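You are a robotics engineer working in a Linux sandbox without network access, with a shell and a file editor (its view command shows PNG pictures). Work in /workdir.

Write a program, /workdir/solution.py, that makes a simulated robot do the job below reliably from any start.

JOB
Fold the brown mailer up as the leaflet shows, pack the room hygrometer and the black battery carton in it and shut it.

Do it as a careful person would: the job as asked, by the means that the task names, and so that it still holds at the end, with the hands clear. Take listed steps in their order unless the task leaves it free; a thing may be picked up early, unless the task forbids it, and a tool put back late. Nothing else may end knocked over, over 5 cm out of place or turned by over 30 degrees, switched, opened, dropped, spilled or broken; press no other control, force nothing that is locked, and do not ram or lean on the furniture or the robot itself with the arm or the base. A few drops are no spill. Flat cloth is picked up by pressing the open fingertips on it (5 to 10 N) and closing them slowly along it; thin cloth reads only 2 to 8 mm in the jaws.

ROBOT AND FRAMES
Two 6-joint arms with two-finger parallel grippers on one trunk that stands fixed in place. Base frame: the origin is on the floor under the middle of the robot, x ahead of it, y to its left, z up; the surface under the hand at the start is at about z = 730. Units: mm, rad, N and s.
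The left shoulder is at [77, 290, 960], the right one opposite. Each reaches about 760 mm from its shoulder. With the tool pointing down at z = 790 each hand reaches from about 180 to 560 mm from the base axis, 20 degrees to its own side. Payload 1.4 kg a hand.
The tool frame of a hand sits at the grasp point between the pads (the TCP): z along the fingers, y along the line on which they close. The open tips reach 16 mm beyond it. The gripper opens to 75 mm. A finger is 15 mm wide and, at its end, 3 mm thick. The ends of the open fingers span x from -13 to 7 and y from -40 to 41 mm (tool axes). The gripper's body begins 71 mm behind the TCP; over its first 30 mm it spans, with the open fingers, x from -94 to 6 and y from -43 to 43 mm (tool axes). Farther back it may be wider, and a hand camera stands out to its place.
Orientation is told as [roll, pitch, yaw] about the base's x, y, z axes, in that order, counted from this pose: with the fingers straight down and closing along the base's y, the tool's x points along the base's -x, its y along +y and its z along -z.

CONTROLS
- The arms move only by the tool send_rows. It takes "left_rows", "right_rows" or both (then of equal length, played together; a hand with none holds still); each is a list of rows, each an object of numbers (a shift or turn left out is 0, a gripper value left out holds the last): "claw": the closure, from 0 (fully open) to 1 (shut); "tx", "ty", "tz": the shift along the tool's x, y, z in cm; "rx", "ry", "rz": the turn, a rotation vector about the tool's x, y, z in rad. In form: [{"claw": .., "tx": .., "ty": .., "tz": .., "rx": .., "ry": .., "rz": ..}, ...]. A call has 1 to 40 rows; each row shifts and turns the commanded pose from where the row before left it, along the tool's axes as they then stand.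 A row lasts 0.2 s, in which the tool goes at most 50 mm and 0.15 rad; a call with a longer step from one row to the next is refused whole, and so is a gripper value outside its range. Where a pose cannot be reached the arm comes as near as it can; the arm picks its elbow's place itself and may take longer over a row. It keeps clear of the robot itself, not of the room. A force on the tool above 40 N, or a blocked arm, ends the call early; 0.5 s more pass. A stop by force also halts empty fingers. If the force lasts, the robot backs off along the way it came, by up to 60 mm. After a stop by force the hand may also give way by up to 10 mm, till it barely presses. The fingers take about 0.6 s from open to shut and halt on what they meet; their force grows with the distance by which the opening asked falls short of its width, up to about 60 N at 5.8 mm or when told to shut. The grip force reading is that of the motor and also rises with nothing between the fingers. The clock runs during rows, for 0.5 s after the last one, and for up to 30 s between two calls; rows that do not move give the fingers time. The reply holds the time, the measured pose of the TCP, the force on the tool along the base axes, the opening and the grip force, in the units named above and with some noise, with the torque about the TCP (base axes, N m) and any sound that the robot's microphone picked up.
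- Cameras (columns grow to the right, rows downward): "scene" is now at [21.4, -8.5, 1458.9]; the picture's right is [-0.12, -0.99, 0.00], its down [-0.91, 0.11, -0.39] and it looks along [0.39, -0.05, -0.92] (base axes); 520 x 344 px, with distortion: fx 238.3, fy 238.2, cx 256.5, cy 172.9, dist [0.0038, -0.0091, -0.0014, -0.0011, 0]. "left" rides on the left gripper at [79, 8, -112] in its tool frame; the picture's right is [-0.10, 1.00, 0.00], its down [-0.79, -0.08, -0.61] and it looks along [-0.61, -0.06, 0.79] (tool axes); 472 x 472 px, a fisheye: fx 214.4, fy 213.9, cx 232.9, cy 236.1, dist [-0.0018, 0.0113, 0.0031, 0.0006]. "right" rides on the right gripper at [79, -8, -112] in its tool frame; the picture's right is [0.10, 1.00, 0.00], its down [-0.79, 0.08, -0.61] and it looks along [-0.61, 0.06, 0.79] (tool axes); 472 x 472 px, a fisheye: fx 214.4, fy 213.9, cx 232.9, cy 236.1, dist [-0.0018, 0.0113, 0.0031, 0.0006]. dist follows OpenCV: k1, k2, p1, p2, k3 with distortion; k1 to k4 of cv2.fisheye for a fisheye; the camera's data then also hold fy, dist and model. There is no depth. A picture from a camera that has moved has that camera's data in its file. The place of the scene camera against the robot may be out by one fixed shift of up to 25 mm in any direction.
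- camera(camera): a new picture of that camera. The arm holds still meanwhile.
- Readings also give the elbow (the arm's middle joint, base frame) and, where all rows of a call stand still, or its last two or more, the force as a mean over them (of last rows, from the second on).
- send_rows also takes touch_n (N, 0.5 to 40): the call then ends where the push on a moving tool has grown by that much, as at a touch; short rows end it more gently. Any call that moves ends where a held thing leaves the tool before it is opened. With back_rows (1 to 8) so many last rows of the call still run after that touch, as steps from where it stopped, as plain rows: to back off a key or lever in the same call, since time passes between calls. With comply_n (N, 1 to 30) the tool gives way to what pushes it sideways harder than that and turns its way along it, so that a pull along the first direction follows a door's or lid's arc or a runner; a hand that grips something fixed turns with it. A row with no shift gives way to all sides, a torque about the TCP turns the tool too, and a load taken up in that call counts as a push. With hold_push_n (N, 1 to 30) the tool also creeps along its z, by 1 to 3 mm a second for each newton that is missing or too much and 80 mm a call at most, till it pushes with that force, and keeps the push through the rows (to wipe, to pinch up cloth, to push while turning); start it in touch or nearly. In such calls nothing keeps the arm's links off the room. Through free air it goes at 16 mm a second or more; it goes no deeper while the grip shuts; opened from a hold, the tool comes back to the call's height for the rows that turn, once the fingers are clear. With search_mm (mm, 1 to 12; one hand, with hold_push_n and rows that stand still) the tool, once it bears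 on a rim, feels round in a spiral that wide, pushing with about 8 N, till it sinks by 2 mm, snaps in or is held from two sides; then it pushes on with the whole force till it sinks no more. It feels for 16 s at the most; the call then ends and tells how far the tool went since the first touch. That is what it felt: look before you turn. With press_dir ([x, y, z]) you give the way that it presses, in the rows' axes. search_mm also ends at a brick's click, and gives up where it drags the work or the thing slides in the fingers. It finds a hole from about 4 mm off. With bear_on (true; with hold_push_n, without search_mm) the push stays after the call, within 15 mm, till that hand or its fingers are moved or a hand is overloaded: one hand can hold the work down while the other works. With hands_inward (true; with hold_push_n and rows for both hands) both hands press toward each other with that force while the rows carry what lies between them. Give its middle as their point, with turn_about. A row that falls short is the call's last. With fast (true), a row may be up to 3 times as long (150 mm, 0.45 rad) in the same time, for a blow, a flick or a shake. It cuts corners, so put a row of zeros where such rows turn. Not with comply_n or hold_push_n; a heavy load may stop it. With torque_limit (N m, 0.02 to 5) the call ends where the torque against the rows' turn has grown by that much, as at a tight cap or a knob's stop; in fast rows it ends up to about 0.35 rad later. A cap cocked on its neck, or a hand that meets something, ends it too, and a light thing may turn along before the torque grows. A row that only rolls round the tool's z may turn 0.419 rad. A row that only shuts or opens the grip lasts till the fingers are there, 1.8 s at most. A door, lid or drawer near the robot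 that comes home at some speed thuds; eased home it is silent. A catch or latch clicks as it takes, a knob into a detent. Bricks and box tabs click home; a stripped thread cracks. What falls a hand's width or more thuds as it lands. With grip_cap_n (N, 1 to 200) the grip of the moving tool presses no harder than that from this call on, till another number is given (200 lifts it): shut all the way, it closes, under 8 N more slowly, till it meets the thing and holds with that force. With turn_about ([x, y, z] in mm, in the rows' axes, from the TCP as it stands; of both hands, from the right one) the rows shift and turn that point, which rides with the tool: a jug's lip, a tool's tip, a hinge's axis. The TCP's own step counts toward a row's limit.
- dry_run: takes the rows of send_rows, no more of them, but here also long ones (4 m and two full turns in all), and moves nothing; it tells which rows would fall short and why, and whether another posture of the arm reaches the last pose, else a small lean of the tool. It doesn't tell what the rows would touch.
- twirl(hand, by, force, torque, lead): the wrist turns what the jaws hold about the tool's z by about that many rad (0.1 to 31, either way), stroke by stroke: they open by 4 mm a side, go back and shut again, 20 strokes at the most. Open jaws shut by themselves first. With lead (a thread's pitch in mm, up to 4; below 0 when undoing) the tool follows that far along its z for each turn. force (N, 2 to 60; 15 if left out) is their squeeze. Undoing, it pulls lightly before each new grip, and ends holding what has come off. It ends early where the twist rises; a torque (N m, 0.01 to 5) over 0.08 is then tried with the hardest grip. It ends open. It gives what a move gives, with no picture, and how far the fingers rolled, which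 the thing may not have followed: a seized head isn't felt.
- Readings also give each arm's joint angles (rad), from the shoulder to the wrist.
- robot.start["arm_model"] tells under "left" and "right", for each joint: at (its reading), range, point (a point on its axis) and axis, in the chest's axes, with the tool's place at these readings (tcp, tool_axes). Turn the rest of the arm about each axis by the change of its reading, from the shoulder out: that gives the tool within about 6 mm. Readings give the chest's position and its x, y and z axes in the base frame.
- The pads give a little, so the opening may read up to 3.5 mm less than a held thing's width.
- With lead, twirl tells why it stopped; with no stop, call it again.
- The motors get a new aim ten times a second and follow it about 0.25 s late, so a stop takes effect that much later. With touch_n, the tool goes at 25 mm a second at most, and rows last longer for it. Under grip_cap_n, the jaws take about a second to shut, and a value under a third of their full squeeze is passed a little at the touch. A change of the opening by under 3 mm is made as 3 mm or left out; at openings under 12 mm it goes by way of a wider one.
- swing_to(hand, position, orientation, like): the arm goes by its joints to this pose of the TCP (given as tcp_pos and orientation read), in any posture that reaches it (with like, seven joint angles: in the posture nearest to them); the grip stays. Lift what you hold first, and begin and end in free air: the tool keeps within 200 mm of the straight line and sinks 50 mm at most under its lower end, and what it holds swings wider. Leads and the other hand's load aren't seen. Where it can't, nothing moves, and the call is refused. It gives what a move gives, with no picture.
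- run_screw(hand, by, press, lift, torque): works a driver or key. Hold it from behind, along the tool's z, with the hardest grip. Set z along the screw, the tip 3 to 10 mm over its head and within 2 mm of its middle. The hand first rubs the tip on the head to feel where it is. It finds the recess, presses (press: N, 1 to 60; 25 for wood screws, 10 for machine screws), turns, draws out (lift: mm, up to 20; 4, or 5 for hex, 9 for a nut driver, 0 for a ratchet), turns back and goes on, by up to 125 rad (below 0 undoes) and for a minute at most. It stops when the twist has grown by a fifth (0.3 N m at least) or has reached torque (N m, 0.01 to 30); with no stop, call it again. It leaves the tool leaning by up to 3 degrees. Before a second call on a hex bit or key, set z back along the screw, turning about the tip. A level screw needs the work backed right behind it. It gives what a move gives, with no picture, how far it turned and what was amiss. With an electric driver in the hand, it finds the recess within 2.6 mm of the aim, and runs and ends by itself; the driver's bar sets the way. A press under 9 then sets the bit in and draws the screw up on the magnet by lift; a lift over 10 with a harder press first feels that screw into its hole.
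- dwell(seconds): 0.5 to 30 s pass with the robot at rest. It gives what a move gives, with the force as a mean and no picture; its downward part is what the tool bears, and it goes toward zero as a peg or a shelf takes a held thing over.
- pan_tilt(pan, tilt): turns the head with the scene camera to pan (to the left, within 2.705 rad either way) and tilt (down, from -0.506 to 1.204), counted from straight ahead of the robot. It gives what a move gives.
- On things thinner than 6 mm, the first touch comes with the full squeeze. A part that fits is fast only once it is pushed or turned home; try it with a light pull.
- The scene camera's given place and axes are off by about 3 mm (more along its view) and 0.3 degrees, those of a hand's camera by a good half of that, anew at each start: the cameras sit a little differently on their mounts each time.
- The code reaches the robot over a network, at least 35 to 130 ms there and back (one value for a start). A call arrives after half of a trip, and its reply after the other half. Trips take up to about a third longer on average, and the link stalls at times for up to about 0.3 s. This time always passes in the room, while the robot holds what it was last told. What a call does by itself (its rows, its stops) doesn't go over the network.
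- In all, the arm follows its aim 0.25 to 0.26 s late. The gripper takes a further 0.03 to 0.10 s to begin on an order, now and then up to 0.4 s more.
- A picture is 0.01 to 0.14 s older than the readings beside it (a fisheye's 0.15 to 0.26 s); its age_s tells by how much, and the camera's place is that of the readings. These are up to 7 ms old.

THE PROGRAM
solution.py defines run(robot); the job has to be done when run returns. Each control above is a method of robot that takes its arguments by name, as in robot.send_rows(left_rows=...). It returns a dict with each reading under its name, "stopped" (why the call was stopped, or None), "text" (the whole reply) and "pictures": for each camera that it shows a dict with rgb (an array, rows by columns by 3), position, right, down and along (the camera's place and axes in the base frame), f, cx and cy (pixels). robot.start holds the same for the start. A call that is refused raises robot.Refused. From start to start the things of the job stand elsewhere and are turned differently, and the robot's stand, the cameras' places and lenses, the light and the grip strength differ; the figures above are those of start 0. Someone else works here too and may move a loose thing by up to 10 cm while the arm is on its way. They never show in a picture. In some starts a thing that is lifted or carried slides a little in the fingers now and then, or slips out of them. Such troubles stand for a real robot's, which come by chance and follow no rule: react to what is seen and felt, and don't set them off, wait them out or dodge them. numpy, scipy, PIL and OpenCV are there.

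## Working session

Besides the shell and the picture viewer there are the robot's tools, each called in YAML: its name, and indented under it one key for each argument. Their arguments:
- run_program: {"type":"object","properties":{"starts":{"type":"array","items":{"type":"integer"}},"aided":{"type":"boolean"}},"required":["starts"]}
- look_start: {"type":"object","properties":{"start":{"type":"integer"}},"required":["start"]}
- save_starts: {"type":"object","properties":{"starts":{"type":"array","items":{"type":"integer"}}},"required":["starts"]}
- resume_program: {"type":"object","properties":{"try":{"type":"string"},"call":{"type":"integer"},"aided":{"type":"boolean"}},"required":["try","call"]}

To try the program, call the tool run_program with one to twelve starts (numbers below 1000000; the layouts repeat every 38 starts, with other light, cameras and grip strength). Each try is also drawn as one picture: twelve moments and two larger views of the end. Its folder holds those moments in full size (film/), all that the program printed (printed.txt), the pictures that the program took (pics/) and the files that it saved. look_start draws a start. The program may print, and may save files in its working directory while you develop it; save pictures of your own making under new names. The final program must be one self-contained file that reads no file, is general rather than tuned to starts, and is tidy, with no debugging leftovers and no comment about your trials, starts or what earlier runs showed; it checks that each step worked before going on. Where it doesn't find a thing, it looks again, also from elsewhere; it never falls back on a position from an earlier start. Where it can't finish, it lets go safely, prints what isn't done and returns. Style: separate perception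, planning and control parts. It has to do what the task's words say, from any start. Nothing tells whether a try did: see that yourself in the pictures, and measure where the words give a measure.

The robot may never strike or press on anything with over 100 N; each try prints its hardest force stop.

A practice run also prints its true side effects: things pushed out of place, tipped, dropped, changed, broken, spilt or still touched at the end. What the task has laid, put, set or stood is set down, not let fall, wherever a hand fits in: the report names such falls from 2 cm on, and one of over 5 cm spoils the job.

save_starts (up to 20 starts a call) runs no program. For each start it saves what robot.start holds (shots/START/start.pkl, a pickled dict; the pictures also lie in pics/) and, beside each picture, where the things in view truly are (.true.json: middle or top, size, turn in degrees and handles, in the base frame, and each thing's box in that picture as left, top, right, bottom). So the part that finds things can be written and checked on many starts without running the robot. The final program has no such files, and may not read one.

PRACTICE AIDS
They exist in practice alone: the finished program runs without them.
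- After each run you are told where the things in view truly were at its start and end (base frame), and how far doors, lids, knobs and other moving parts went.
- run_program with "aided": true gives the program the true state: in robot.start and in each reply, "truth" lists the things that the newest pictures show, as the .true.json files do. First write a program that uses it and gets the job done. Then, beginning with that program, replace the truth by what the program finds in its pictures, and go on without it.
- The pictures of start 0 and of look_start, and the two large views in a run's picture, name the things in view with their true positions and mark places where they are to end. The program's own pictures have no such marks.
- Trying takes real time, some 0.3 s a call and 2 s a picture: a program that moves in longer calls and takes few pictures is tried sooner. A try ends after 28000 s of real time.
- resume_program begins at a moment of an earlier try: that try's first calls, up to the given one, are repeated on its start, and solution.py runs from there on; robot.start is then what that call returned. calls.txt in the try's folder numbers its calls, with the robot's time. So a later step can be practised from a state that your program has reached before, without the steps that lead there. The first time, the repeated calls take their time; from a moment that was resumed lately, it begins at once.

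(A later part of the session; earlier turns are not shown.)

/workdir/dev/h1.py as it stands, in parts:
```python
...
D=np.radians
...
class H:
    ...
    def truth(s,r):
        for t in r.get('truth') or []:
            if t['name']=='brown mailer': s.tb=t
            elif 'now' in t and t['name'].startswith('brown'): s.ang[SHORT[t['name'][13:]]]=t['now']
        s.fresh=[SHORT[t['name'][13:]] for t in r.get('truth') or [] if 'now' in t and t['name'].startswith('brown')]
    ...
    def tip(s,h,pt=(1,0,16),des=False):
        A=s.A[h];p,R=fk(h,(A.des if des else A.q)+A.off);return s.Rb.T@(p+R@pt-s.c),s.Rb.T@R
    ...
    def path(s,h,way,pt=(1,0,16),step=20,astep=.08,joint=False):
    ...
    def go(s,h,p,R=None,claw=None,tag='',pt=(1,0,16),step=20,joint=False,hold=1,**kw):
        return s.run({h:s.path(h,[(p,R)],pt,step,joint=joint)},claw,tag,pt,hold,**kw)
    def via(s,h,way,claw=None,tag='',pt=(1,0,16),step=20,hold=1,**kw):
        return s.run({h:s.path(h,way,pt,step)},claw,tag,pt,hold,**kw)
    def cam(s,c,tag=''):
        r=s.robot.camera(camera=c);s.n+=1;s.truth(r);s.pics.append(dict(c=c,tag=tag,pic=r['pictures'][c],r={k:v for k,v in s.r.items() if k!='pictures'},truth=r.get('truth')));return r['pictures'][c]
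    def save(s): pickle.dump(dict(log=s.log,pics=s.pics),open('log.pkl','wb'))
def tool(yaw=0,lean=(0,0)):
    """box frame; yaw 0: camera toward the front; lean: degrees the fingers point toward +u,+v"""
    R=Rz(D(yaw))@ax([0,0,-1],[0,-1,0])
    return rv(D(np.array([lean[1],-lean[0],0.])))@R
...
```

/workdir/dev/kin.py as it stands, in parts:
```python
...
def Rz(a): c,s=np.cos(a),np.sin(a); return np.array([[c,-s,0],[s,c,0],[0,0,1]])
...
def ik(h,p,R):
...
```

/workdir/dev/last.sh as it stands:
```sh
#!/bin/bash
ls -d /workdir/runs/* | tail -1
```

```bash
cd /workdir; cat > solution.py <<'E'
import sys; sys.path.insert(0,'/workdir/dev')
from h1 import *
def lift(s,h,hinge,out,Ln,R,pt,pre,angs,tag,da=8):
    hinge=np.array([*hinge,0.]);out=np.array([*out,0.]);up=np.array([0,0,1.])
    s.go(h,hinge+out*(Ln+10)+up*40,R,pt=pt,joint=True,tag=tag)
    s.go(h,hinge+out*(Ln+8)-up*1,pt=pt,step=10)
    s.go(h,hinge+out*(Ln-pre)-up*1,pt=pt,step=5)
    a0=0
    for a in angs:
        s.via(h,[(hinge+out*(Ln*np.cos(b)-pre*np.cos(b*.5))+up*(Ln*np.sin(b)-pre*np.sin(b*.5)*.3),None) for b in D(np.linspace(a0,a,int((a-a0)/da)+1)[1:])],pt=pt,tag=f'a{a}',hold=0);a0=a
    s.run({h:[s.A[h].des]*5})
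    p=s.tip(h,pt,True)[0]
    s.via(h,[(p+out*50,None),(p+out*70+up*30,None)],pt=pt,step=8,tag='off')
    s.robot.dwell(seconds=5);s.run({h:[s.A[h].des]})
def run(robot):
    s=H(robot)
    L,R='right','left'
    s.run({L:s.path(L,[((70,0,60),tool(0,(-15,0)))],joint=True),R:s.path(R,[((-200,-90,90),tool(-35,(0,0)))],joint=True)},claw={L:1,R:0})
    s.cam('scene')
    for z in (15,-20): s.go(L,(70,0,z))
    lift(s,R,(-105,92),(-1,0),63,tool(0,(10,0)),(1,37.5,16),22,(16,32),'ear inner face')
    s.go(R,(-250,0,90),tool(0),claw=1,joint=True)
    lift(s,R,(-105,-92),(-1,0),63,tool(-35),(1,-3,16),22,(32,56),'ear closed side')
    lift(s,R,(-97,210),(-1,0),55,tool(90),(7,0,16),22,(32,56),'wing front edge')
    s.go(R,(-250,0,90),tool(0),claw=0,joint=True)
    lift(s,R,(-150,0),(-1,0),90,tool(0,(20,0)),(1,37.5,16),20,(24,40),'inner, inner face')
    s.cam('scene')
    s.save()
E
```

```text
(no output)
```

run_program:
  starts: [24]
  aided: true

```text
start 24: the program ran to its end; ended at 97 s after 43 calls; force stops 0; side effects: pk box is still touched; picture: runs/013_start24/film.png
truly, at the start (base frame, mm): brown mailer middle [359.0, 28.0, 731.0], turned -87.0 degrees; room hygrometer middle [452.0, 359.0, 740.0], turned 58.0 degrees; brown mailer inside top [363.0, 28.0, 733.0], turned -87.0 degrees; black battery carton middle [382.0, -278.0, 738.0], turned 76.0 degrees; brown mailer left wall top middle [348.0, 202.0, 731.0], turned to 0.0 degrees (shut 90.0, open 0.0); brown mailer left outer wall middle [351.0, 167.0, 731.0], turned to 0.0 degrees (shut 90.0, open 0.0); brown mailer left inner wall middle [346.0, 236.0, 731.0], turned to 0.0 degrees (shut 90.0, open 0.0); brown mailer left front ear middle [254.0, 156.0, 731.0],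 turned to -0.0 degrees (shut 90.0, open 0.0); brown mailer left back ear middle [447.0, 168.0, 731.0], turned to 0.0 degrees (shut 90.0, open 0.0); brown mailer right front ear middle [270.0, -113.0, 731.0], turned to -0.0 degrees (shut 90.0, open 0.0); brown mailer right wall top middle [369.0, -147.0, 731.0], turned to 0.0 degrees (shut 90.0, open 0.0); brown mailer right outer wall middle [367.0, -112.0, 731.0], turned to 0.0 degrees (shut 90.0, open 0.0); brown mailer right inner wall middle [371.0, -181.0, 731.0], turned to 0.0 degrees (shut 90.0, open 0.0); brown mailer right back ear middle [463.0, -101.0, 731.0], turned to 0.0 degrees (shut 90.0, open 0.0); brown mailer front wall middle [261.0, 22.0, 731.0], turned to 0.0 degrees (shut 90.0, open 0.0); brown mailer back wall middle [457.0, 34.0, 731.0], turned to -0.0 degrees (shut 90.0, open 0.0)
truly, at the end (base frame, mm): brown mailer middle [361.0, 30.0, 731.0], turned -88.0 degrees; room hygrometer middle [452.0, 359.0, 740.0], turned 58.0 degrees; brown mailer inside top [365.0, 30.0, 733.0], turned -88.0 degrees; black battery carton middle [382.0, -278.0, 738.0], turned 76.0 degrees; brown mailer right outer wall middle [366.0, -110.0, 732.0], turned to 0.0 degrees (shut 90.0, open 0.0); brown mailer right wall top middle [367.0, -145.0, 732.0], turned to -0.0 degrees (shut 90.0, open 0.0); brown mailer right back ear middle [462.0, -102.0, 732.0], turned to 0.0 degrees (shut 90.0, open 0.0); brown mailer right front ear middle [269.0, -108.0, 732.0], turned to 0.0 degrees (shut 90.0, open 0.0); brown mailer left inner wall middle [355.0, 239.0, 733.0], turned to 0.0 degrees (shut 90.0, open 0.0); brown mailer right inner wall middle [368.0, -179.0, 732.0], turned to -0.0 degrees (shut 90.0, open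 0.0); brown mailer left wall top middle [356.0, 204.0, 732.0], turned to 0.0 degrees (shut 90.0, open 0.0); brown mailer back wall middle [459.0, 33.0, 732.0], turned to 0.0 degrees (shut 90.0, open 0.0); brown mailer front wall middle [264.0, 27.0, 732.0], turned to 0.0 degrees (shut 90.0, open 0.0); brown mailer left outer wall middle [357.0, 170.0, 732.0], turned to 0.8 degrees (shut 90.0, open 0.0); brown mailer left front ear middle [260.0, 160.0, 742.0], turned to 19.8 degrees (shut 90.0, open 0.0); brown mailer left back ear middle [454.0, 168.0, 732.0], turned to 0.0 degrees (shut 90.0, open 0.0)
truly, parts that move: brown mailer left wall top turns from 90 (shut) to 0 (open) degrees: 0 at the start, 0 to 0 on the way, 0 at the end; brown mailer left outer wall turns from 90 (shut) to 0 (open) degrees: 0 at the start, 0 to 0.8 on the way, 0.8 at the end; brown mailer left inner wall turns from 90 (shut) to 0 (open) degrees: 0 at the start, 0 to 0 on the way, 0 at the end; brown mailer left front ear turns from 90 (shut) to 0 (open) degrees: -0 at the start, -0 to 32.1 on the way, 19.8 at the end; brown mailer left back ear turns from 90 (shut) to 0 (open) degrees: 0 at the start, 0 to 11.8 on the way, 0 at the end; brown mailer right front ear turns from 90 (shut) to 0 (open) degrees: -0 at the start, -0 to -0 on the way, 0 at the end; brown mailer right wall top turns from 90 (shut) to 0 (open) degrees: 0 at the start, 0 to 0 on the way, -0 at the end; brown mailer right outer wall turns from 90 (shut) to 0 (open) degrees: 0 at the start, 0 to 0 on the way, 0 at the end
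```

```bash
cd /workdir; cat $(dev/last.sh)/log.txt
```

```text
1  r 72,-1,58 e2,-1,-2 F0,0,2 g0 l -201,-91,91 e-1,-1,1 F0,3,0 g75 box0,0,1,y-87,t0   
3  r 72,-2,14 e2,-2,-1 F-1,1,2 g0 box0,0,1,y-87,t0   
4  r 71,-1,4 e1,-1,24 F5,-2,15 g0 box0,0,1,y-87,t0   
5 ear inner face l -179,89,41 e-1,-3,1 F-1,-5,-0 g75 box0,0,1,y-87,t0   
6  l -176,88,-0 e-0,-4,1 F-1,1,5 g75 box0,0,1,y-87,t0   
7  l -168,89,-0 e-22,-3,1 F-4,-4,1 g75 box0,0,1,y-87,t0   
8 a16 l -167,89,13 e-23,-3,-4 F-4,-0,-2 g75 box0,0,1,y-87,t0 lbe=12  
9 a32 l -142,92,29 e-5,-0,-2 F-0,-0,-1 g75 box0,0,1,y-87,t0   
10  l -105,91,36 e-5,-1,-2 F-0,1,-2 g75 box0,0,1,y-87,t0   
11 off l -207,90,60 e0,-2,-1 F1,-0,-2 g75 box0,0,1,y-87,t0   
12  l -170,91,68 e0,-1,-0 F1,0,-1 g75 box0,0,1,y-87,t0   
13  l -249,-2,90 e1,-2,0 F1,2,-1 g0 box0,0,1,y-87,t0   
14 ear closed side l -179,-94,41 e-1,-2,1 F1,2,-1 g0 box0,0,1,y-87,t0   
15  l -182,-98,-1 e-6,-6,-0 F-0,1,7 g0 box0,0,1,y-87,t0   
16  l -174,-101,-1 e-28,-9,0 F-6,-1,2 g0 box-0,-1,1,y-86,t0   
17 a32 l -164,-102,33 e-27,-10,2 F-4,-1,-1 g0 box-0,-1,1,y-86,t0 lfe=32  
18 a56 l -128,-91,51 e-7,1,2 F1,1,-1 g0 box-0,-1,1,y-86,t0 lfe=20  
19  l -128,-90,51 e-5,0,2 F-1,2,-1 g0 box-0,-1,1,y-86,t0 lfe=20  
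20 off l -193,-91,81 e-2,1,2 F1,-0,-2 g0 box-0,-1,1,y-86,t0 lfe=20  
21  l -196,-88,81 e-2,2,2 F1,-1,-1 g0 box-0,-1,1,y-86,t0 lfe=20  
22 wing front edge l -164,209,40 e-2,-1,-0 F-1,-6,0 g0 box-0,-1,1,y-86,t0   
23  l -162,208,-1 e-2,-2,-0 F0,0,4 g0 box-0,-1,1,y-86,t0   
24  l -151,213,-2 e-21,3,-1 F-5,-6,2 g0 box-1,1,1,y-87,t0   
25 a32 l -147,215,16 e-25,5,-11 F-4,2,-2 g0 box-1,2,1,y-88,t0 B=3 L=1 lw=8  
26 a56 l -113,206,31 e-4,-4,-12 F-1,-4,-1 g0 box-1,2,1,y-88,t0   
27  l -119,206,31 e-5,-4,-12 F-1,-4,0 g0 box-1,2,1,y-88,t0   
28 off l -181,207,65 e-3,-3,-7 F-0,-1,-3 g0 box-1,2,1,y-88,t0   
29  l -188,208,67 e-3,-2,-6 F0,-1,-2 g0 box-1,2,1,y-88,t0   
30  l -254,-1,88 e-4,-1,-2 F1,3,-1 g75 box-2,2,1,y-88,t0 lfe=20  
31 inner, inner face l -251,-4,38 e-1,-4,-2 F-0,-1,1 g75 box-2,2,1,y-88,t0 lfe=20  
32  l -249,-6,2 e-1,-6,3 F-2,-1,10 g75 box-2,2,1,y-88,t0 lfe=20  
33  l -248,-7,1 e-28,-7,2 F-8,-2,8 g75 box-2,2,1,y-88,t0 lfe=20  
34 a24 l -217,3,35 e-5,3,-0 F-1,-0,-1 g75 box-2,2,1,y-88,t0 lfe=20  
35 a40 l -204,2,55 e-4,2,-1 F-0,-0,-2 g75 box-2,2,1,y-88,t0 lfe=20  
36  l -168,-0,68 e-4,-0,-1 F-0,0,-2 g75 box-2,2,1,y-88,t0 lfe=20  
37 off l -271,-1,85 e-0,-1,-0 F1,0,-2 g75 box-2,2,1,y-88,t0 lfe=20  
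38  l -235,0,100 e-1,0,1 F-0,-0,-1 g75 box-2,2,1,y-88,t0 lfe=20  
```

```bash
cd /workdir; ls; ls dev; cat dev/h1.py; cat dev/kin.py; cat solution.py
```

```text
dev
pics
runs
shots
solution.py
start0
view
__pycache__
cam.py
h0.py
h1.py
kin.py
kin0.py
last.sh
mont.py
t1.py
t1g.py
t2.py
import numpy as np,pickle
from kin import *
np.set_printoptions(precision=1,suppress=True,linewidth=200)
SHORT={'front wall':'F','back wall':'B','lid':'L','tuck flap':'T'}
for a,b in (('left','l'),('right','r')):
    SHORT.update({a+' front ear':b+'fe',a+' back ear':b+'be',a+' outer wall':b+'o',a+' wall top':b+'t',a+' inner wall':b+'i',a+' lid wing':b+'w'})
def ax(z,x):
    z=np.array(z,float);z/=np.linalg.norm(z);x=np.array(x,float);x=x-z*(x@z);x/=np.linalg.norm(x)
    return np.c_[x,np.cross(z,x),z]
D=np.radians
class Arm:
    def __init__(s,h,r):
        s.h=h;s.cmd=pose(r,h);s.q=ik(h,*s.cmd);s.des=s.q.copy();s.s=np.zeros(6);s.delta=np.array([.004,.020,.015,.012,.011,.009]);s.off=np.zeros(6);s.claw=0
    def rows(s,qs,claws):
        p,R=s.cmd;out=[];q=s.des
        for q1,cl in zip(qs,claws):
            d=q1-q;s.s=np.clip(s.s+d/.002,-1,1);q=q1
            p1,R1=fk(s.h,q1+s.s*s.delta)
            t=R.T@(p1-p)/10;w=logR(R.T@R1)
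            out.append({k:float(v) for k,v in dict(tx=t[0],ty=t[1],tz=t[2],rx=w[0],ry=w[1],rz=w[2],claw=cl).items()});p,R=p1,R1
        s.cmd=(p,R);s.des=q;s.claw=cl;return out
class H:
    def __init__(s,robot):
        s.robot=robot;s.r=robot.start;s.A={h:Arm(h,s.r) for h in SIDE};s.log=[];s.pics=[];s.ang={};s.truth(s.r);s.setbox();s.n=0
    def truth(s,r):
        for t in r.get('truth') or []:
            if t['name']=='brown mailer': s.tb=t
            elif 'now' in t and t['name'].startswith('brown'): s.ang[SHORT[t['name'][13:]]]=t['now']
        s.fresh=[SHORT[t['name'][13:]] for t in r.get('truth') or [] if 'now' in t and t['name'].startswith('brown')]
    def setbox(s): s.c=np.array([*s.tb['centre'][:2],730.]);s.Rb=Rz(D(s.tb['yaw']))
    def tip(s,h,pt=(1,0,16),des=False):
        A=s.A[h];p,R=fk(h,(A.des if des else A.q)+A.off);return s.Rb.T@(p+R@pt-s.c),s.Rb.T@R
    def q(s,h,p,R,pt=(1,0,16)):
        R=s.Rb@R;q=ik(h,s.c+s.Rb@np.array(p,float)-R@pt,R)
        if margin(q)<0: raise Exception(f'unreach {h} {p} {None if q is None else np.round(q,2).tolist()}')
        return q-s.A[h].off
    def path(s,h,way,pt=(1,0,16),step=20,astep=.08,joint=False):
        p,R=s.tip(h,pt,True);qs=[];q=s.A[h].des
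        for p1,R1 in way:
            p1=np.array(p1,float);R1=R if R1 is None else R1;w=logR(R.T@R1)
            if joint:
                q1=s.q(h,p1,R1,pt);n=int(max(1,np.ceil(np.abs(q1-q).max()/.07),np.linalg.norm(w)/.07,np.linalg.norm(p1-p)/25));qs+=[q+(q1-q)*k/n for k in range(1,n+1)];q=q1
            else:
                n=int(max(1,np.ceil(np.linalg.norm(p1-p)/step),np.ceil(np.linalg.norm(w)/astep)))
                qs+=[s.q(h,p+(p1-p)*k/n,R@rv(w*k/n),pt) for k in range(1,n+1)]
            p,R=p1,R1
        return qs
    def run(s,plans,claw=None,tag='',pt=(1,0,16),hold=1,**kw):
        n=max(len(v) for v in plans.values())+hold
        for i in range(0,n,40):
            a={}
            for h,qs in plans.items():
                qs=(qs+[qs[-1]]*n)[:n][i:i+40];cl=claw.get(h) if isinstance(claw,dict) else claw
                a[h+'_rows']=s.A[h].rows(qs,[s.A[h].claw if cl is None else cl]*len(qs))
            r=s.robot.send_rows(**a,**kw);s.r=r;s.n+=1
        for h in SIDE: s.A[h].q=ik(h,*pose(r,h))
        s.truth(r)
        note=[l for l in r['text'].split('\n') if not (l.startswith(('left_','right_','chest','head','time_s')) or 'joints allow' in l)]
        o=f'{s.n} {tag}'
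        for h in plans:
            o+=f" {h[0]} {f3(s.tip(h,pt)[0])} e{f3(s.tip(h,pt)[0]-s.tip(h,pt,True)[0])} F{f3(s.Rb.T@r[h+"_force"])} g{r[h+"_finger_gap"]:.0f}"
        b=s.Rb.T@(np.array(s.tb['centre'])-s.c)
        o+=f" box{b[0]:.0f},{b[1]:.0f},{b[2]:.0f},y{s.tb['yaw']:.0f},t{s.tb['tilt']} "+' '.join(f'{k}={s.ang[k]:.0f}' for k in sorted(s.fresh) if abs(s.ang[k])>=1)
        print(o,r['stopped'] or '',note or '',file=open('log.txt','a'))
        if r['stopped'] or any('reach' in l for l in note): raise Exception('desync '+str(r['stopped'])+str(note))
        return r
    def go(s,h,p,R=None,claw=None,tag='',pt=(1,0,16),step=20,joint=False,hold=1,**kw):
        return s.run({h:s.path(h,[(p,R)],pt,step,joint=joint)},claw,tag,pt,hold,**kw)
    def via(s,h,way,claw=None,tag='',pt=(1,0,16),step=20,hold=1,**kw):
        return s.run({h:s.path(h,way,pt,step)},claw,tag,pt,hold,**kw)
    def cam(s,c,tag=''):
        r=s.robot.camera(camera=c);s.n+=1;s.truth(r);s.pics.append(dict(c=c,tag=tag,pic=r['pictures'][c],r={k:v for k,v in s.r.items() if k!='pictures'},truth=r.get('truth')));return r['pictures'][c]
    def save(s): pickle.dump(dict(log=s.log,pics=s.pics),open('log.pkl','wb'))
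def tool(yaw=0,lean=(0,0)):
    """box frame; yaw 0: camera toward the front; lean: degrees the fingers point toward +u,+v"""
    R=Rz(D(yaw))@ax([0,0,-1],[0,-1,0])
    return rv(D(np.array([lean[1],-lean[0],0.])))@R
def f3(v): return ','.join(f'{x:.0f}' for x in v)
def say(*a): print(*a,file=open('log.txt','a'))
import numpy as np
from scipy.spatial.transform import Rotation as Ro
DOWN=np.diag([-1.,1,-1])
def rot(o): return Ro.from_euler('xyz',o).as_matrix()@DOWN
def eul(R): return Ro.from_matrix(R@DOWN).as_euler('xyz')
def rv(v): return Ro.from_rotvec(v).as_matrix()
def logR(R): return Ro.from_matrix(R).as_rotvec()
def Rx(a): c,s=np.cos(a),np.sin(a); return np.array([[1,0,0],[0,c,-s],[0,s,c]])
def Ry(a): c,s=np.cos(a),np.sin(a); return np.array([[c,0,s],[0,1,0],[-s,0,c]])
def Rz(a): c,s=np.cos(a),np.sin(a); return np.array([[c,-s,0],[s,c,0],[0,0,1]])
SIDE={'left':1.,'right':-1.}
TOOL0=np.array([[0,0,1.],[0,1,0],[-1,0,0]])
LO=np.array([-2.583,-1.536,0.035,-1.536,0.035,-2.059]);HI=np.array([3.019,2.059,3.054,1.536,3.107,2.059])
FORE=np.hypot(244.9,60);FA=np.arctan2(60,244.9)
def chain(h,q):
    s=SIDE[h]
    p0=np.array([60,300*s,960.]);R1=Rz(-s*q[0])
    p1=p0+R1@[20,0,0];R2=R1@Ry(q[1])
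    p2=p1+R2@[0,0,264];R3=R2@Ry(q[2]-np.pi/2)
    p3=p2+R3@[244.9,0,60];R4=R3@Ry(q[3])
    p4=p3+R4@[74,0,0];R5=R4@Rz(s*(q[4]-np.pi/2))
    R6=R5@Rx(-s*q[5])
    p=p4+R6@[166.3,0,-44]
    P=np.array([p0,p1,p2,p3,p4,p4]);A=np.array([[0,0,-s],R1[:,1],R1[:,1],R1[:,1],s*R4[:,2],-s*R5[:,0]])
    return p,R6@TOOL0,P,A
def fk(h,q): return chain(h,q)[:2]
def jac(h,q):
    p,R,P,A=chain(h,q)
    return np.vstack([np.cross(A,p-P).T,A.T])
def ik(h,p,R):
    s=SIDE[h]
    W=p-44*R[:,0]-166.3*R[:,2]-np.array([60,300*s,960.])
    a=np.arctan2(W[1],W[0]);R1=Rz(a)
    z=R1.T@R[:,2];W=R1.T@W
    pitch=np.arctan2(-z[2],z[0]);yaw=np.arcsin(np.clip(z[1],-1,1))
    if pitch<-np.pi/2: pitch+=2*np.pi
    r=W[0]-20-74*np.cos(pitch);u=W[2]+74*np.sin(pitch)
    d=np.hypot(r,u)
    c=(264**2+d*d-FORE**2)/(2*264*d);c2=(264**2+FORE**2-d*d)/(2*264*FORE)
    if abs(c)>1 or abs(c2)>1: return None
    q1=np.pi/2-np.arctan2(u,r)-np.arccos(c)
    q2=np.pi-np.arccos(c2)+FA
    q3=pitch-(q1+q2-np.pi/2)
    M=(R1@Ry(pitch)@Rz(yaw)).T@R@TOOL0.T
    return np.array([-s*a,q1,q2,q3,np.pi/2+s*yaw,-s*np.arctan2(M[2,1],M[1,1])])
def margin(q): return -1 if q is None else min(np.min(q-LO),np.min(HI-q),q[2]-FA-0.15)
def joints(r,h): return np.delete(np.array(r[h+'_joint angles']),2)
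def pose(r,h): return np.array(r[h+'_tcp_pos']),rot(r[h+'_orientation'])
if __name__=='__main__':
    import pickle
    np.set_printoptions(precision=3,suppress=True,linewidth=160)
    for s in range(4):
        d=pickle.load(open(f'/workdir/shots/{s}/start.pkl','rb'))
        for h in SIDE:
            q=joints(d,h);p,R=fk(h,q);p1,R1=pose(d,h)
            print(p-p1,logR(R@R1.T),ik(h,p1,R1)-q)
import sys; sys.path.insert(0,'/workdir/dev')
from h1 import *
def lift(s,h,hinge,out,Ln,R,pt,pre,angs,tag,da=8):
    hinge=np.array([*hinge,0.]);out=np.array([*out,0.]);up=np.array([0,0,1.])
    s.go(h,hinge+out*(Ln+10)+up*40,R,pt=pt,joint=True,tag=tag)
    s.go(h,hinge+out*(Ln+8)-up*1,pt=pt,step=10)
    s.go(h,hinge+out*(Ln-pre)-up*1,pt=pt,step=5)
    a0=0
    for a in angs:
        s.via(h,[(hinge+out*(Ln*np.cos(b)-pre*np.cos(b*.5))+up*(Ln*np.sin(b)-pre*np.sin(b*.5)*.3),None) for b in D(np.linspace(a0,a,int((a-a0)/da)+1)[1:])],pt=pt,tag=f'a{a}',hold=0);a0=a
    s.run({h:[s.A[h].des]*5})
    p=s.tip(h,pt,True)[0]
    s.via(h,[(p+out*50,None),(p+out*70+up*30,None)],pt=pt,step=8,tag='off')
    s.robot.dwell(seconds=5);s.run({h:[s.A[h].des]})
def run(robot):
    s=H(robot)
    L,R='right','left'
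    s.run({L:s.path(L,[((70,0,60),tool(0,(-15,0)))],joint=True),R:s.path(R,[((-200,-90,90),tool(-35,(0,0)))],joint=True)},claw={L:1,R:0})
    s.cam('scene')
    for z in (15,-20): s.go(L,(70,0,z))
    lift(s,R,(-105,92),(-1,0),63,tool(0,(10,0)),(1,37.5,16),22,(16,32),'ear inner face')
    s.go(R,(-250,0,90),tool(0),claw=1,joint=True)
    lift(s,R,(-105,-92),(-1,0),63,tool(-35),(1,-3,16),22,(32,56),'ear closed side')
    lift(s,R,(-97,210),(-1,0),55,tool(90),(7,0,16),22,(32,56),'wing front edge')
    s.go(R,(-250,0,90),tool(0),claw=0,joint=True)
    lift(s,R,(-150,0),(-1,0),90,tool(0,(20,0)),(1,37.5,16),20,(24,40),'inner, inner face')
    s.cam('scene')
    s.save()
```

View /workdir/start0/pics/000_scene.png

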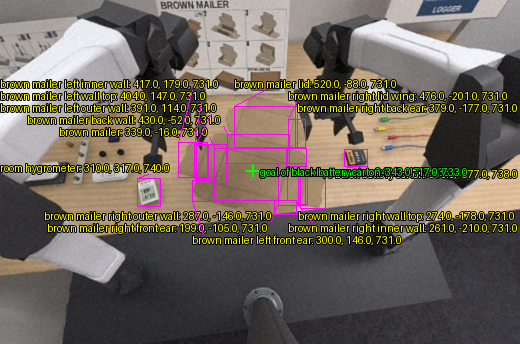

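```bash
cd /workdir; cat > solution.py <<'E'
import sys; sys.path.insert(0,'/workdir/dev')
from h1 import *
def stroke(s,h,hinge,out,Ln,R,pt,pre,angs,tag,vz=.3,z0=-1):
    hinge=np.array([*hinge,0.]);out=np.array([*out,0.]);up=np.array([0,0,1.])
    s.go(h,hinge+out*(Ln+10)+up*30,R,pt=pt,joint=True,tag=tag)
    s.go(h,hinge+out*(Ln+7)+up*z0,pt=pt,step=10)
    s.go(h,hinge+out*(Ln-pre)+up*z0,pt=pt,step=8)
    s.via(h,[(hinge+out*(Ln*np.cos(b)-pre*np.cos(b*.5))+up*(Ln*np.sin(b)-pre*np.sin(b)*vz),None) for b in D(np.array(angs))],pt=pt,tag=f'lift',hold=0,step=48)
    p=s.tip(h,pt,True)[0]
    s.via(h,[(hinge+out*(Ln+10)+up*(p[2]+10),None)],pt=pt,step=15,tag='off')
def run(robot):
    s=H(robot)
    A,B='left','right'
    s.run({B:s.path(B,[((30,10,60),tool(45,(-20,0)))],joint=True),A:s.path(A,[((-60,-135,120),tool(-90,(0,0)))],joint=True)},claw={B:1,A:1})
    for z in (15,-25): s.go(B,(30,10,z))
    for pre,angs in ((15,(20,40)),(25,(8,16,24,32,40)),(25,(20,40)),(35,(20,40))):
        stroke(s,A,(-35,-66.5),(0,-1),63,tool(-90),(1,-3,16),pre,angs,f'front {pre} {angs}')
        if s.ang['F']>5: break
    s.cam('scene')
    s.save()
E
```

```text
(no output)
```

run_program:
  starts: [5]
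  aided: true

```text
start 5: the program crashed; ended at 14 s after 7 calls; force stops 0; side effects: pk box is still touched; picture: runs/014_start5/film.png
truly, at the start (base frame, mm): brown mailer middle [383.0, 107.0, 731.0], turned -93.0 degrees; room hygrometer middle [391.0, 439.0, 740.0], turned -163.0 degrees; brown mailer inside top [387.0, 107.0, 733.0], turned -93.0 degrees; black battery carton middle [382.0, -193.0, 738.0], turned -78.0 degrees; brown mailer right front ear middle [279.0, -23.0, 731.0], turned to -0.0 degrees (shut 90.0, open 0.0); brown mailer right wall top middle [374.0, -68.0, 731.0], turned to 0.0 degrees (shut 90.0, open 0.0); brown mailer right outer wall middle [375.0, -33.0, 731.0], turned to 0.0 degrees (shut 90.0, open 0.0); brown mailer right inner wall middle [372.0, -102.0, 731.0], turned to 0.0 degrees (shut 90.0, open 0.0); brown mailer front wall middle [285.0, 112.0, 731.0], turned to 0.0 degrees (shut 90.0, open 0.0); brown mailer right back ear middle [472.0, -33.0, 731.0], turned to 0.0 degrees (shut 90.0, open 0.0); brown mailer back wall middle [481.0, 102.0, 731.0], turned to -0.0 degrees (shut 90.0, open 0.0); brown mailer left inner wall middle [394.0, 316.0, 731.0], turned to 0.0 degrees (shut 90.0, open 0.0); brown mailer left front ear middle [294.0, 247.0, 731.0], turned to -0.0 degrees (shut 90.0, open 0.0); brown mailer left wall top middle [392.0, 281.0, 731.0], turned to 0.0 degrees (shut 90.0, open 0.0); shield roof middle [495.0, 598.0, 738.0], turned -90.0 degrees; brown mailer right lid wing middle [572.0, -24.0, 731.0], turned to 0.0 degrees (shut 90.0, open 0.0)
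truly, at the end (base frame, mm): brown mailer middle [384.0, 107.0, 731.0], turned -93.0 degrees; room hygrometer middle [391.0, 439.0, 740.0], turned -163.0 degrees; brown mailer inside top [388.0, 107.0, 733.0], turned -93.0 degrees; black battery carton middle [382.0, -193.0, 738.0], turned -78.0 degrees; brown mailer front wall middle [287.0, 113.0, 732.0], turned to 1.3 degrees (shut 90.0, open 0.0); brown mailer back wall middle [482.0, 101.0, 732.0], turned to 0.0 degrees (shut 90.0, open 0.0); brown mailer right outer wall middle [376.0, -32.0, 732.0], turned to 0.0 degrees (shut 90.0, open 0.0); brown mailer left front ear middle [296.0, 248.0, 732.0], turned to 0.0 degrees (shut 90.0, open 0.0); brown mailer right back ear middle [473.0, -33.0, 732.0], turned to 0.0 degrees (shut 90.0, open 0.0); brown mailer right wall top middle [374.0, -67.0, 732.0], turned to -0.0 degrees (shut 90.0, open 0.0); brown mailer right front ear middle [280.0, -21.0, 732.0], turned to 0.0 degrees (shut 90.0, open 0.0); brown mailer left outer wall middle [393.0, 247.0, 732.0], turned to 0.0 degrees (shut 90.0, open 0.0); brown mailer right inner wall middle [372.0, -101.0, 732.0], turned to -0.0 degrees (shut 90.0, open 0.0); brown mailer left wall top middle [395.0, 282.0, 732.0], turned to 0.0 degrees (shut 90.0, open 0.0); brown mailer lid middle [578.0, 95.0, 732.0], turned to -0.0 degrees (shut 90.0, open 0.0); brown mailer left back ear middle [489.0, 236.0, 732.0], turned to 0.0 degrees (shut 90.0, open 0.0)
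truly, parts that move: brown mailer right front ear turns from 90 (shut) to 0 (open) degrees: -0 at the start, -0 to -0 on the way, 0 at the end; brown mailer right wall top turns from 90 (shut) to 0 (open) degrees: 0 at the start, 0 to 0 on the way, -0 at the end; brown mailer right outer wall turns from 90 (shut) to 0 (open) degrees: 0 at the start, 0 to 0 on the way, 0 at the end; brown mailer right inner wall turns from 90 (shut) to 0 (open) degrees: 0 at the start, 0 to 0 on the way, -0 at the end; brown mailer front wall turns from 90 (shut) to 0 (open) degrees: 0 at the start, 0 to 1.3 on the way, 1.3 at the end; brown mailer right back ear turns from 90 (shut) to 0 (open) degrees: 0 at the start, 0 to 0 on the way, 0 at the end; brown mailer back wall turns from 90 (shut) to 0 (open) degrees: -0 at the start, -0 to -0 on the way, 0 at the end; brown mailer left inner wall turns from 90 (shut) to 0 (open) degrees: 0 at the start, 0 to 0 on the way, 0 at the end
Traceback (most recent call last):
  File "solution.py", line 17, in run
    stroke(s,A,(-35,-66.5),(0,-1),63,tool(-90),(1,-3,16),pre,angs,f'front {pre} {angs}')
    ~~~~~~^^^^^^^^^^^^^^^^^^^^^^^^^^^^^^^^^^^^^^^^^^^^^^^^^^^^^^^^^^^^^^^^^^^^^^^^^^^^^^
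  File "solution.py", line 8, in stroke
    s.via(h,[(hinge+out*(Ln*np.cos(b)-pre*np.cos(b*.5))+up*(Ln*np.sin(b)-pre*np.sin(b)*vz),None) for b in D(np.array(angs))],pt=pt,tag=f'lift',hold=0,step=48)
    ~~~~~^^^^^^^^^^^^^^^^^^^^^^^^^^^^^^^^^^^^^^^^^^^^^^^^^^^^^^^^^^^^^^^^^^^^^^^^^^^^^^^^^^^^^^^^^^^^^^^^^^^^^^^^^^^^^^^^^^^^^^^^^^^^^^^^^^^^^^^^^^^^^^^^^^^^^
  File "/workdir/dev/h1.py", line 70, in via
    return s.run({h:s.path(h,way,pt,step)},claw,tag,pt,hold,**kw)
           ~~~~~^^^^^^^^^^^^^^^^^^^^^^^^^^^^^^^^^^^^^^^^^^^^^^^^^
  File "/workdir/dev/h1.py", line 65, in run
    if r['stopped'] or any('reach' in l for l in note): raise Exception('desync '+str(r['stopped'])+str(note))
                                                        ^^^^^^^^^^^^^^^^^^^^^^^^^^^^^^^^^^^^^^^^^^^^^^^^^^^^^^
Exception: desync None['left hand out of reach, approached as far as the arm can: row 2 (row 2: the arm would meet the other arm; short by 15.0 mm and 0.0 rad)']
```

```bash
cd /workdir; cat $(sh dev/last.sh)/log.txt
```

```text
1  r 30,10,60 e0,-0,-0 F3,-4,1 g0 l -58,-138,119 e2,-3,-1 F1,2,0 g0 box0,0,1,y-93,t0   
2  r 32,8,15 e2,-2,-0 F0,0,1 g0 box0,0,1,y-93,t0   
3  r 28,9,6 e-2,-1,31 F5,-3,12 g0 box0,0,1,y-93,t0   
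4 front 15 (20, 40) l -36,-145,28 e-1,-5,-2 F-0,1,1 g0 box0,0,1,y-93,t0   
5  l -36,-144,-1 e-1,-7,0 F2,-1,9 g0 box0,0,1,y-93,t0   
6  l -39,-136,-0 e-4,-21,1 F-0,-5,3 g0 box0,0,1,y-93,t0   
7 lift l -27,-104,27 e8,-3,-10 F1,1,-1 g0 box-0,1,1,y-93,t0 F=1  ['left hand out of reach, approached as far as the arm can: row 2 (row 2: the arm would meet the other arm; short by 15.0 mm and 0.0 rad)']
```

```bash
cd /workdir; python3 - <<'E'
import re
s=open('dev/h1.py').read()
s=s.replace("        s.truth(r)\n        note","        s.truth(r)\n        s.log.append({h:dict(cmd=ik(h,*s.A[h].cmd),q=s.A[h].q,s=s.A[h].s.copy(),F=r[h+'_force'],M=r[h+'_wrist_torque']) for h in plans});s.save()\n        note")
open('dev/h1.py','w').write(s)
E
cat > solution.py <<'E'
import sys; sys.path.insert(0,'/workdir/dev')
from h1 import *
def run(robot):
    s=H(robot)
    A,B='left','right'
    s.run({B:s.path(B,[((90,0,60),tool(20,(-10,0)))],joint=True),A:s.path(A,[((-200,-105,100),tool(-45,(0,0)))],joint=True)},claw={B:1,A:1},hold=3)
    for h,p in ((B,(90,0)),(A,(-200,0))):
        p=np.array([*p,0.])
        s.go(h,p+(0,0,40),hold=3)
        for d in ((0,0,10),(0,0,-5),(0,0,-15),(0,0,-30),(15,0,-30),(-15,0,-30),(0,15,-30),(0,-15,-30),(0,0,-30),(0,0,-10),(0,0,40)):
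            s.go(h,p+d,hold=3)
        R=s.tip(h,des=True)[1]
        s.go(h,p+(0,0,-25),Rz(.3)@R,hold=3)
        s.go(h,p+(0,0,-25),Rz(-.3)@R,hold=3)
        s.go(h,p+(0,0,60),R,hold=3)
E
```

```text
(no output)
```

run_program:
  starts: [24]
  aided: true

```text
start 24: the program ran to its end; ended at 53 s after 31 calls; force stops 0; side effects: none; picture: runs/015_start24/film.png
truly, at the start (base frame, mm): brown mailer middle [359.0, 28.0, 731.0], turned -87.0 degrees; room hygrometer middle [452.0, 359.0, 740.0], turned 58.0 degrees; brown mailer inside top [363.0, 28.0, 733.0], turned -87.0 degrees; black battery carton middle [382.0, -278.0, 738.0], turned 76.0 degrees; brown mailer left wall top middle [348.0, 202.0, 731.0], turned to 0.0 degrees (shut 90.0, open 0.0); brown mailer left outer wall middle [351.0, 167.0, 731.0], turned to 0.0 degrees (shut 90.0, open 0.0); brown mailer left inner wall middle [346.0, 236.0, 731.0], turned to 0.0 degrees (shut 90.0, open 0.0); brown mailer left front ear middle [254.0, 156.0, 731.0], turned to -0.0 degrees (shut 90.0, open 0.0); brown mailer left back ear middle [447.0, 168.0, 731.0], turned to 0.0 degrees (shut 90.0, open 0.0); brown mailer right front ear middle [270.0, -113.0, 731.0], turned to -0.0 degrees (shut 90.0, open 0.0); brown mailer right wall top middle [369.0, -147.0, 731.0], turned to 0.0 degrees (shut 90.0, open 0.0); brown mailer right outer wall middle [367.0, -112.0, 731.0], turned to 0.0 degrees (shut 90.0, open 0.0); brown mailer right inner wall middle [371.0, -181.0, 731.0], turned to 0.0 degrees (shut 90.0, open 0.0); brown mailer right back ear middle [463.0, -101.0, 731.0], turned to 0.0 degrees (shut 90.0, open 0.0); brown mailer front wall middle [261.0, 22.0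, 731.0], turned to 0.0 degrees (shut 90.0, open 0.0); brown mailer back wall middle [457.0, 34.0, 731.0], turned to -0.0 degrees (shut 90.0, open 0.0)
truly, at the end (base frame, mm): brown mailer middle [359.0, 28.0, 732.0], turned -87.0 degrees; room hygrometer middle [452.0, 359.0, 740.0], turned 58.0 degrees; brown mailer inside top [363.0, 28.0, 733.0], turned -87.0 degrees; black battery carton middle [382.0, -278.0, 738.0], turned 76.0 degrees; brown mailer left inner wall middle [346.0, 237.0, 732.0], turned to 0.2 degrees (shut 90.0, open 0.0); brown mailer right outer wall middle [367.0, -112.0, 732.0], turned to 0.0 degrees (shut 90.0, open 0.0); brown mailer left wall top middle [349.0, 202.0, 732.0], turned to -0.2 degrees (shut 90.0, open 0.0); brown mailer left outer wall middle [351.0, 168.0, 732.0], turned to 0.0 degrees (shut 90.0, open 0.0); brown mailer right wall top middle [369.0, -147.0, 732.0], turned to -0.0 degrees (shut 90.0, open 0.0); brown mailer right back ear middle [464.0, -101.0, 732.0], turned to 0.0 degrees (shut 90.0, open 0.0); brown mailer right inner wall middle [371.0, -181.0, 732.0], turned to -0.0 degrees (shut 90.0, open 0.0); brown mailer right front ear middle [270.0, -113.0, 732.0], turned to 0.0 degrees (shut 90.0, open 0.0); brown mailer left back ear middle [447.0, 168.0, 732.0], turned to -0.0 degrees (shut 90.0, open 0.0); brown mailer left front ear middle [254.0, 157.0, 732.0], turned to -0.0 degrees (shut 90.0, open 0.0); brown mailer back wall middle [457.0, 34.0, 732.0], turned to -0.0 degrees (shut 90.0, open 0.0); brown mailer front wall middle [261.0, 22.0, 732.0], turned to 0.0 degrees (shut 90.0, open 0.0)
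truly, parts that move: brown mailer left wall top turns from 90 (shut) to 0 (open) degrees: 0 at the start, -0.2 to 0 on the way, -0.2 at the end; brown mailer left outer wall turns from 90 (shut) to 0 (open) degrees: 0 at the start, 0 to 0 on the way, 0 at the end; brown mailer left inner wall turns from 90 (shut) to 0 (open) degrees: 0 at the start, 0 to 0.2 on the way, 0.2 at the end; brown mailer left front ear turns from 90 (shut) to 0 (open) degrees: -0 at the start, -0 to -0 on the way, -0 at the end; brown mailer left back ear turns from 90 (shut) to 0 (open) degrees: 0 at the start, 0 to 0 on the way, -0 at the end; brown mailer right front ear turns from 90 (shut) to 0 (open) degrees: -0 at the start, -0 to -0 on the way, 0 at the end; brown mailer right wall top turns from 90 (shut) to 0 (open) degrees: 0 at the start, 0 to 0 on the way, -0 at the end; brown mailer right outer wall turns from 90 (shut) to 0 (open) degrees: 0 at the start, 0 to 0 on the way, 0 at the end
```

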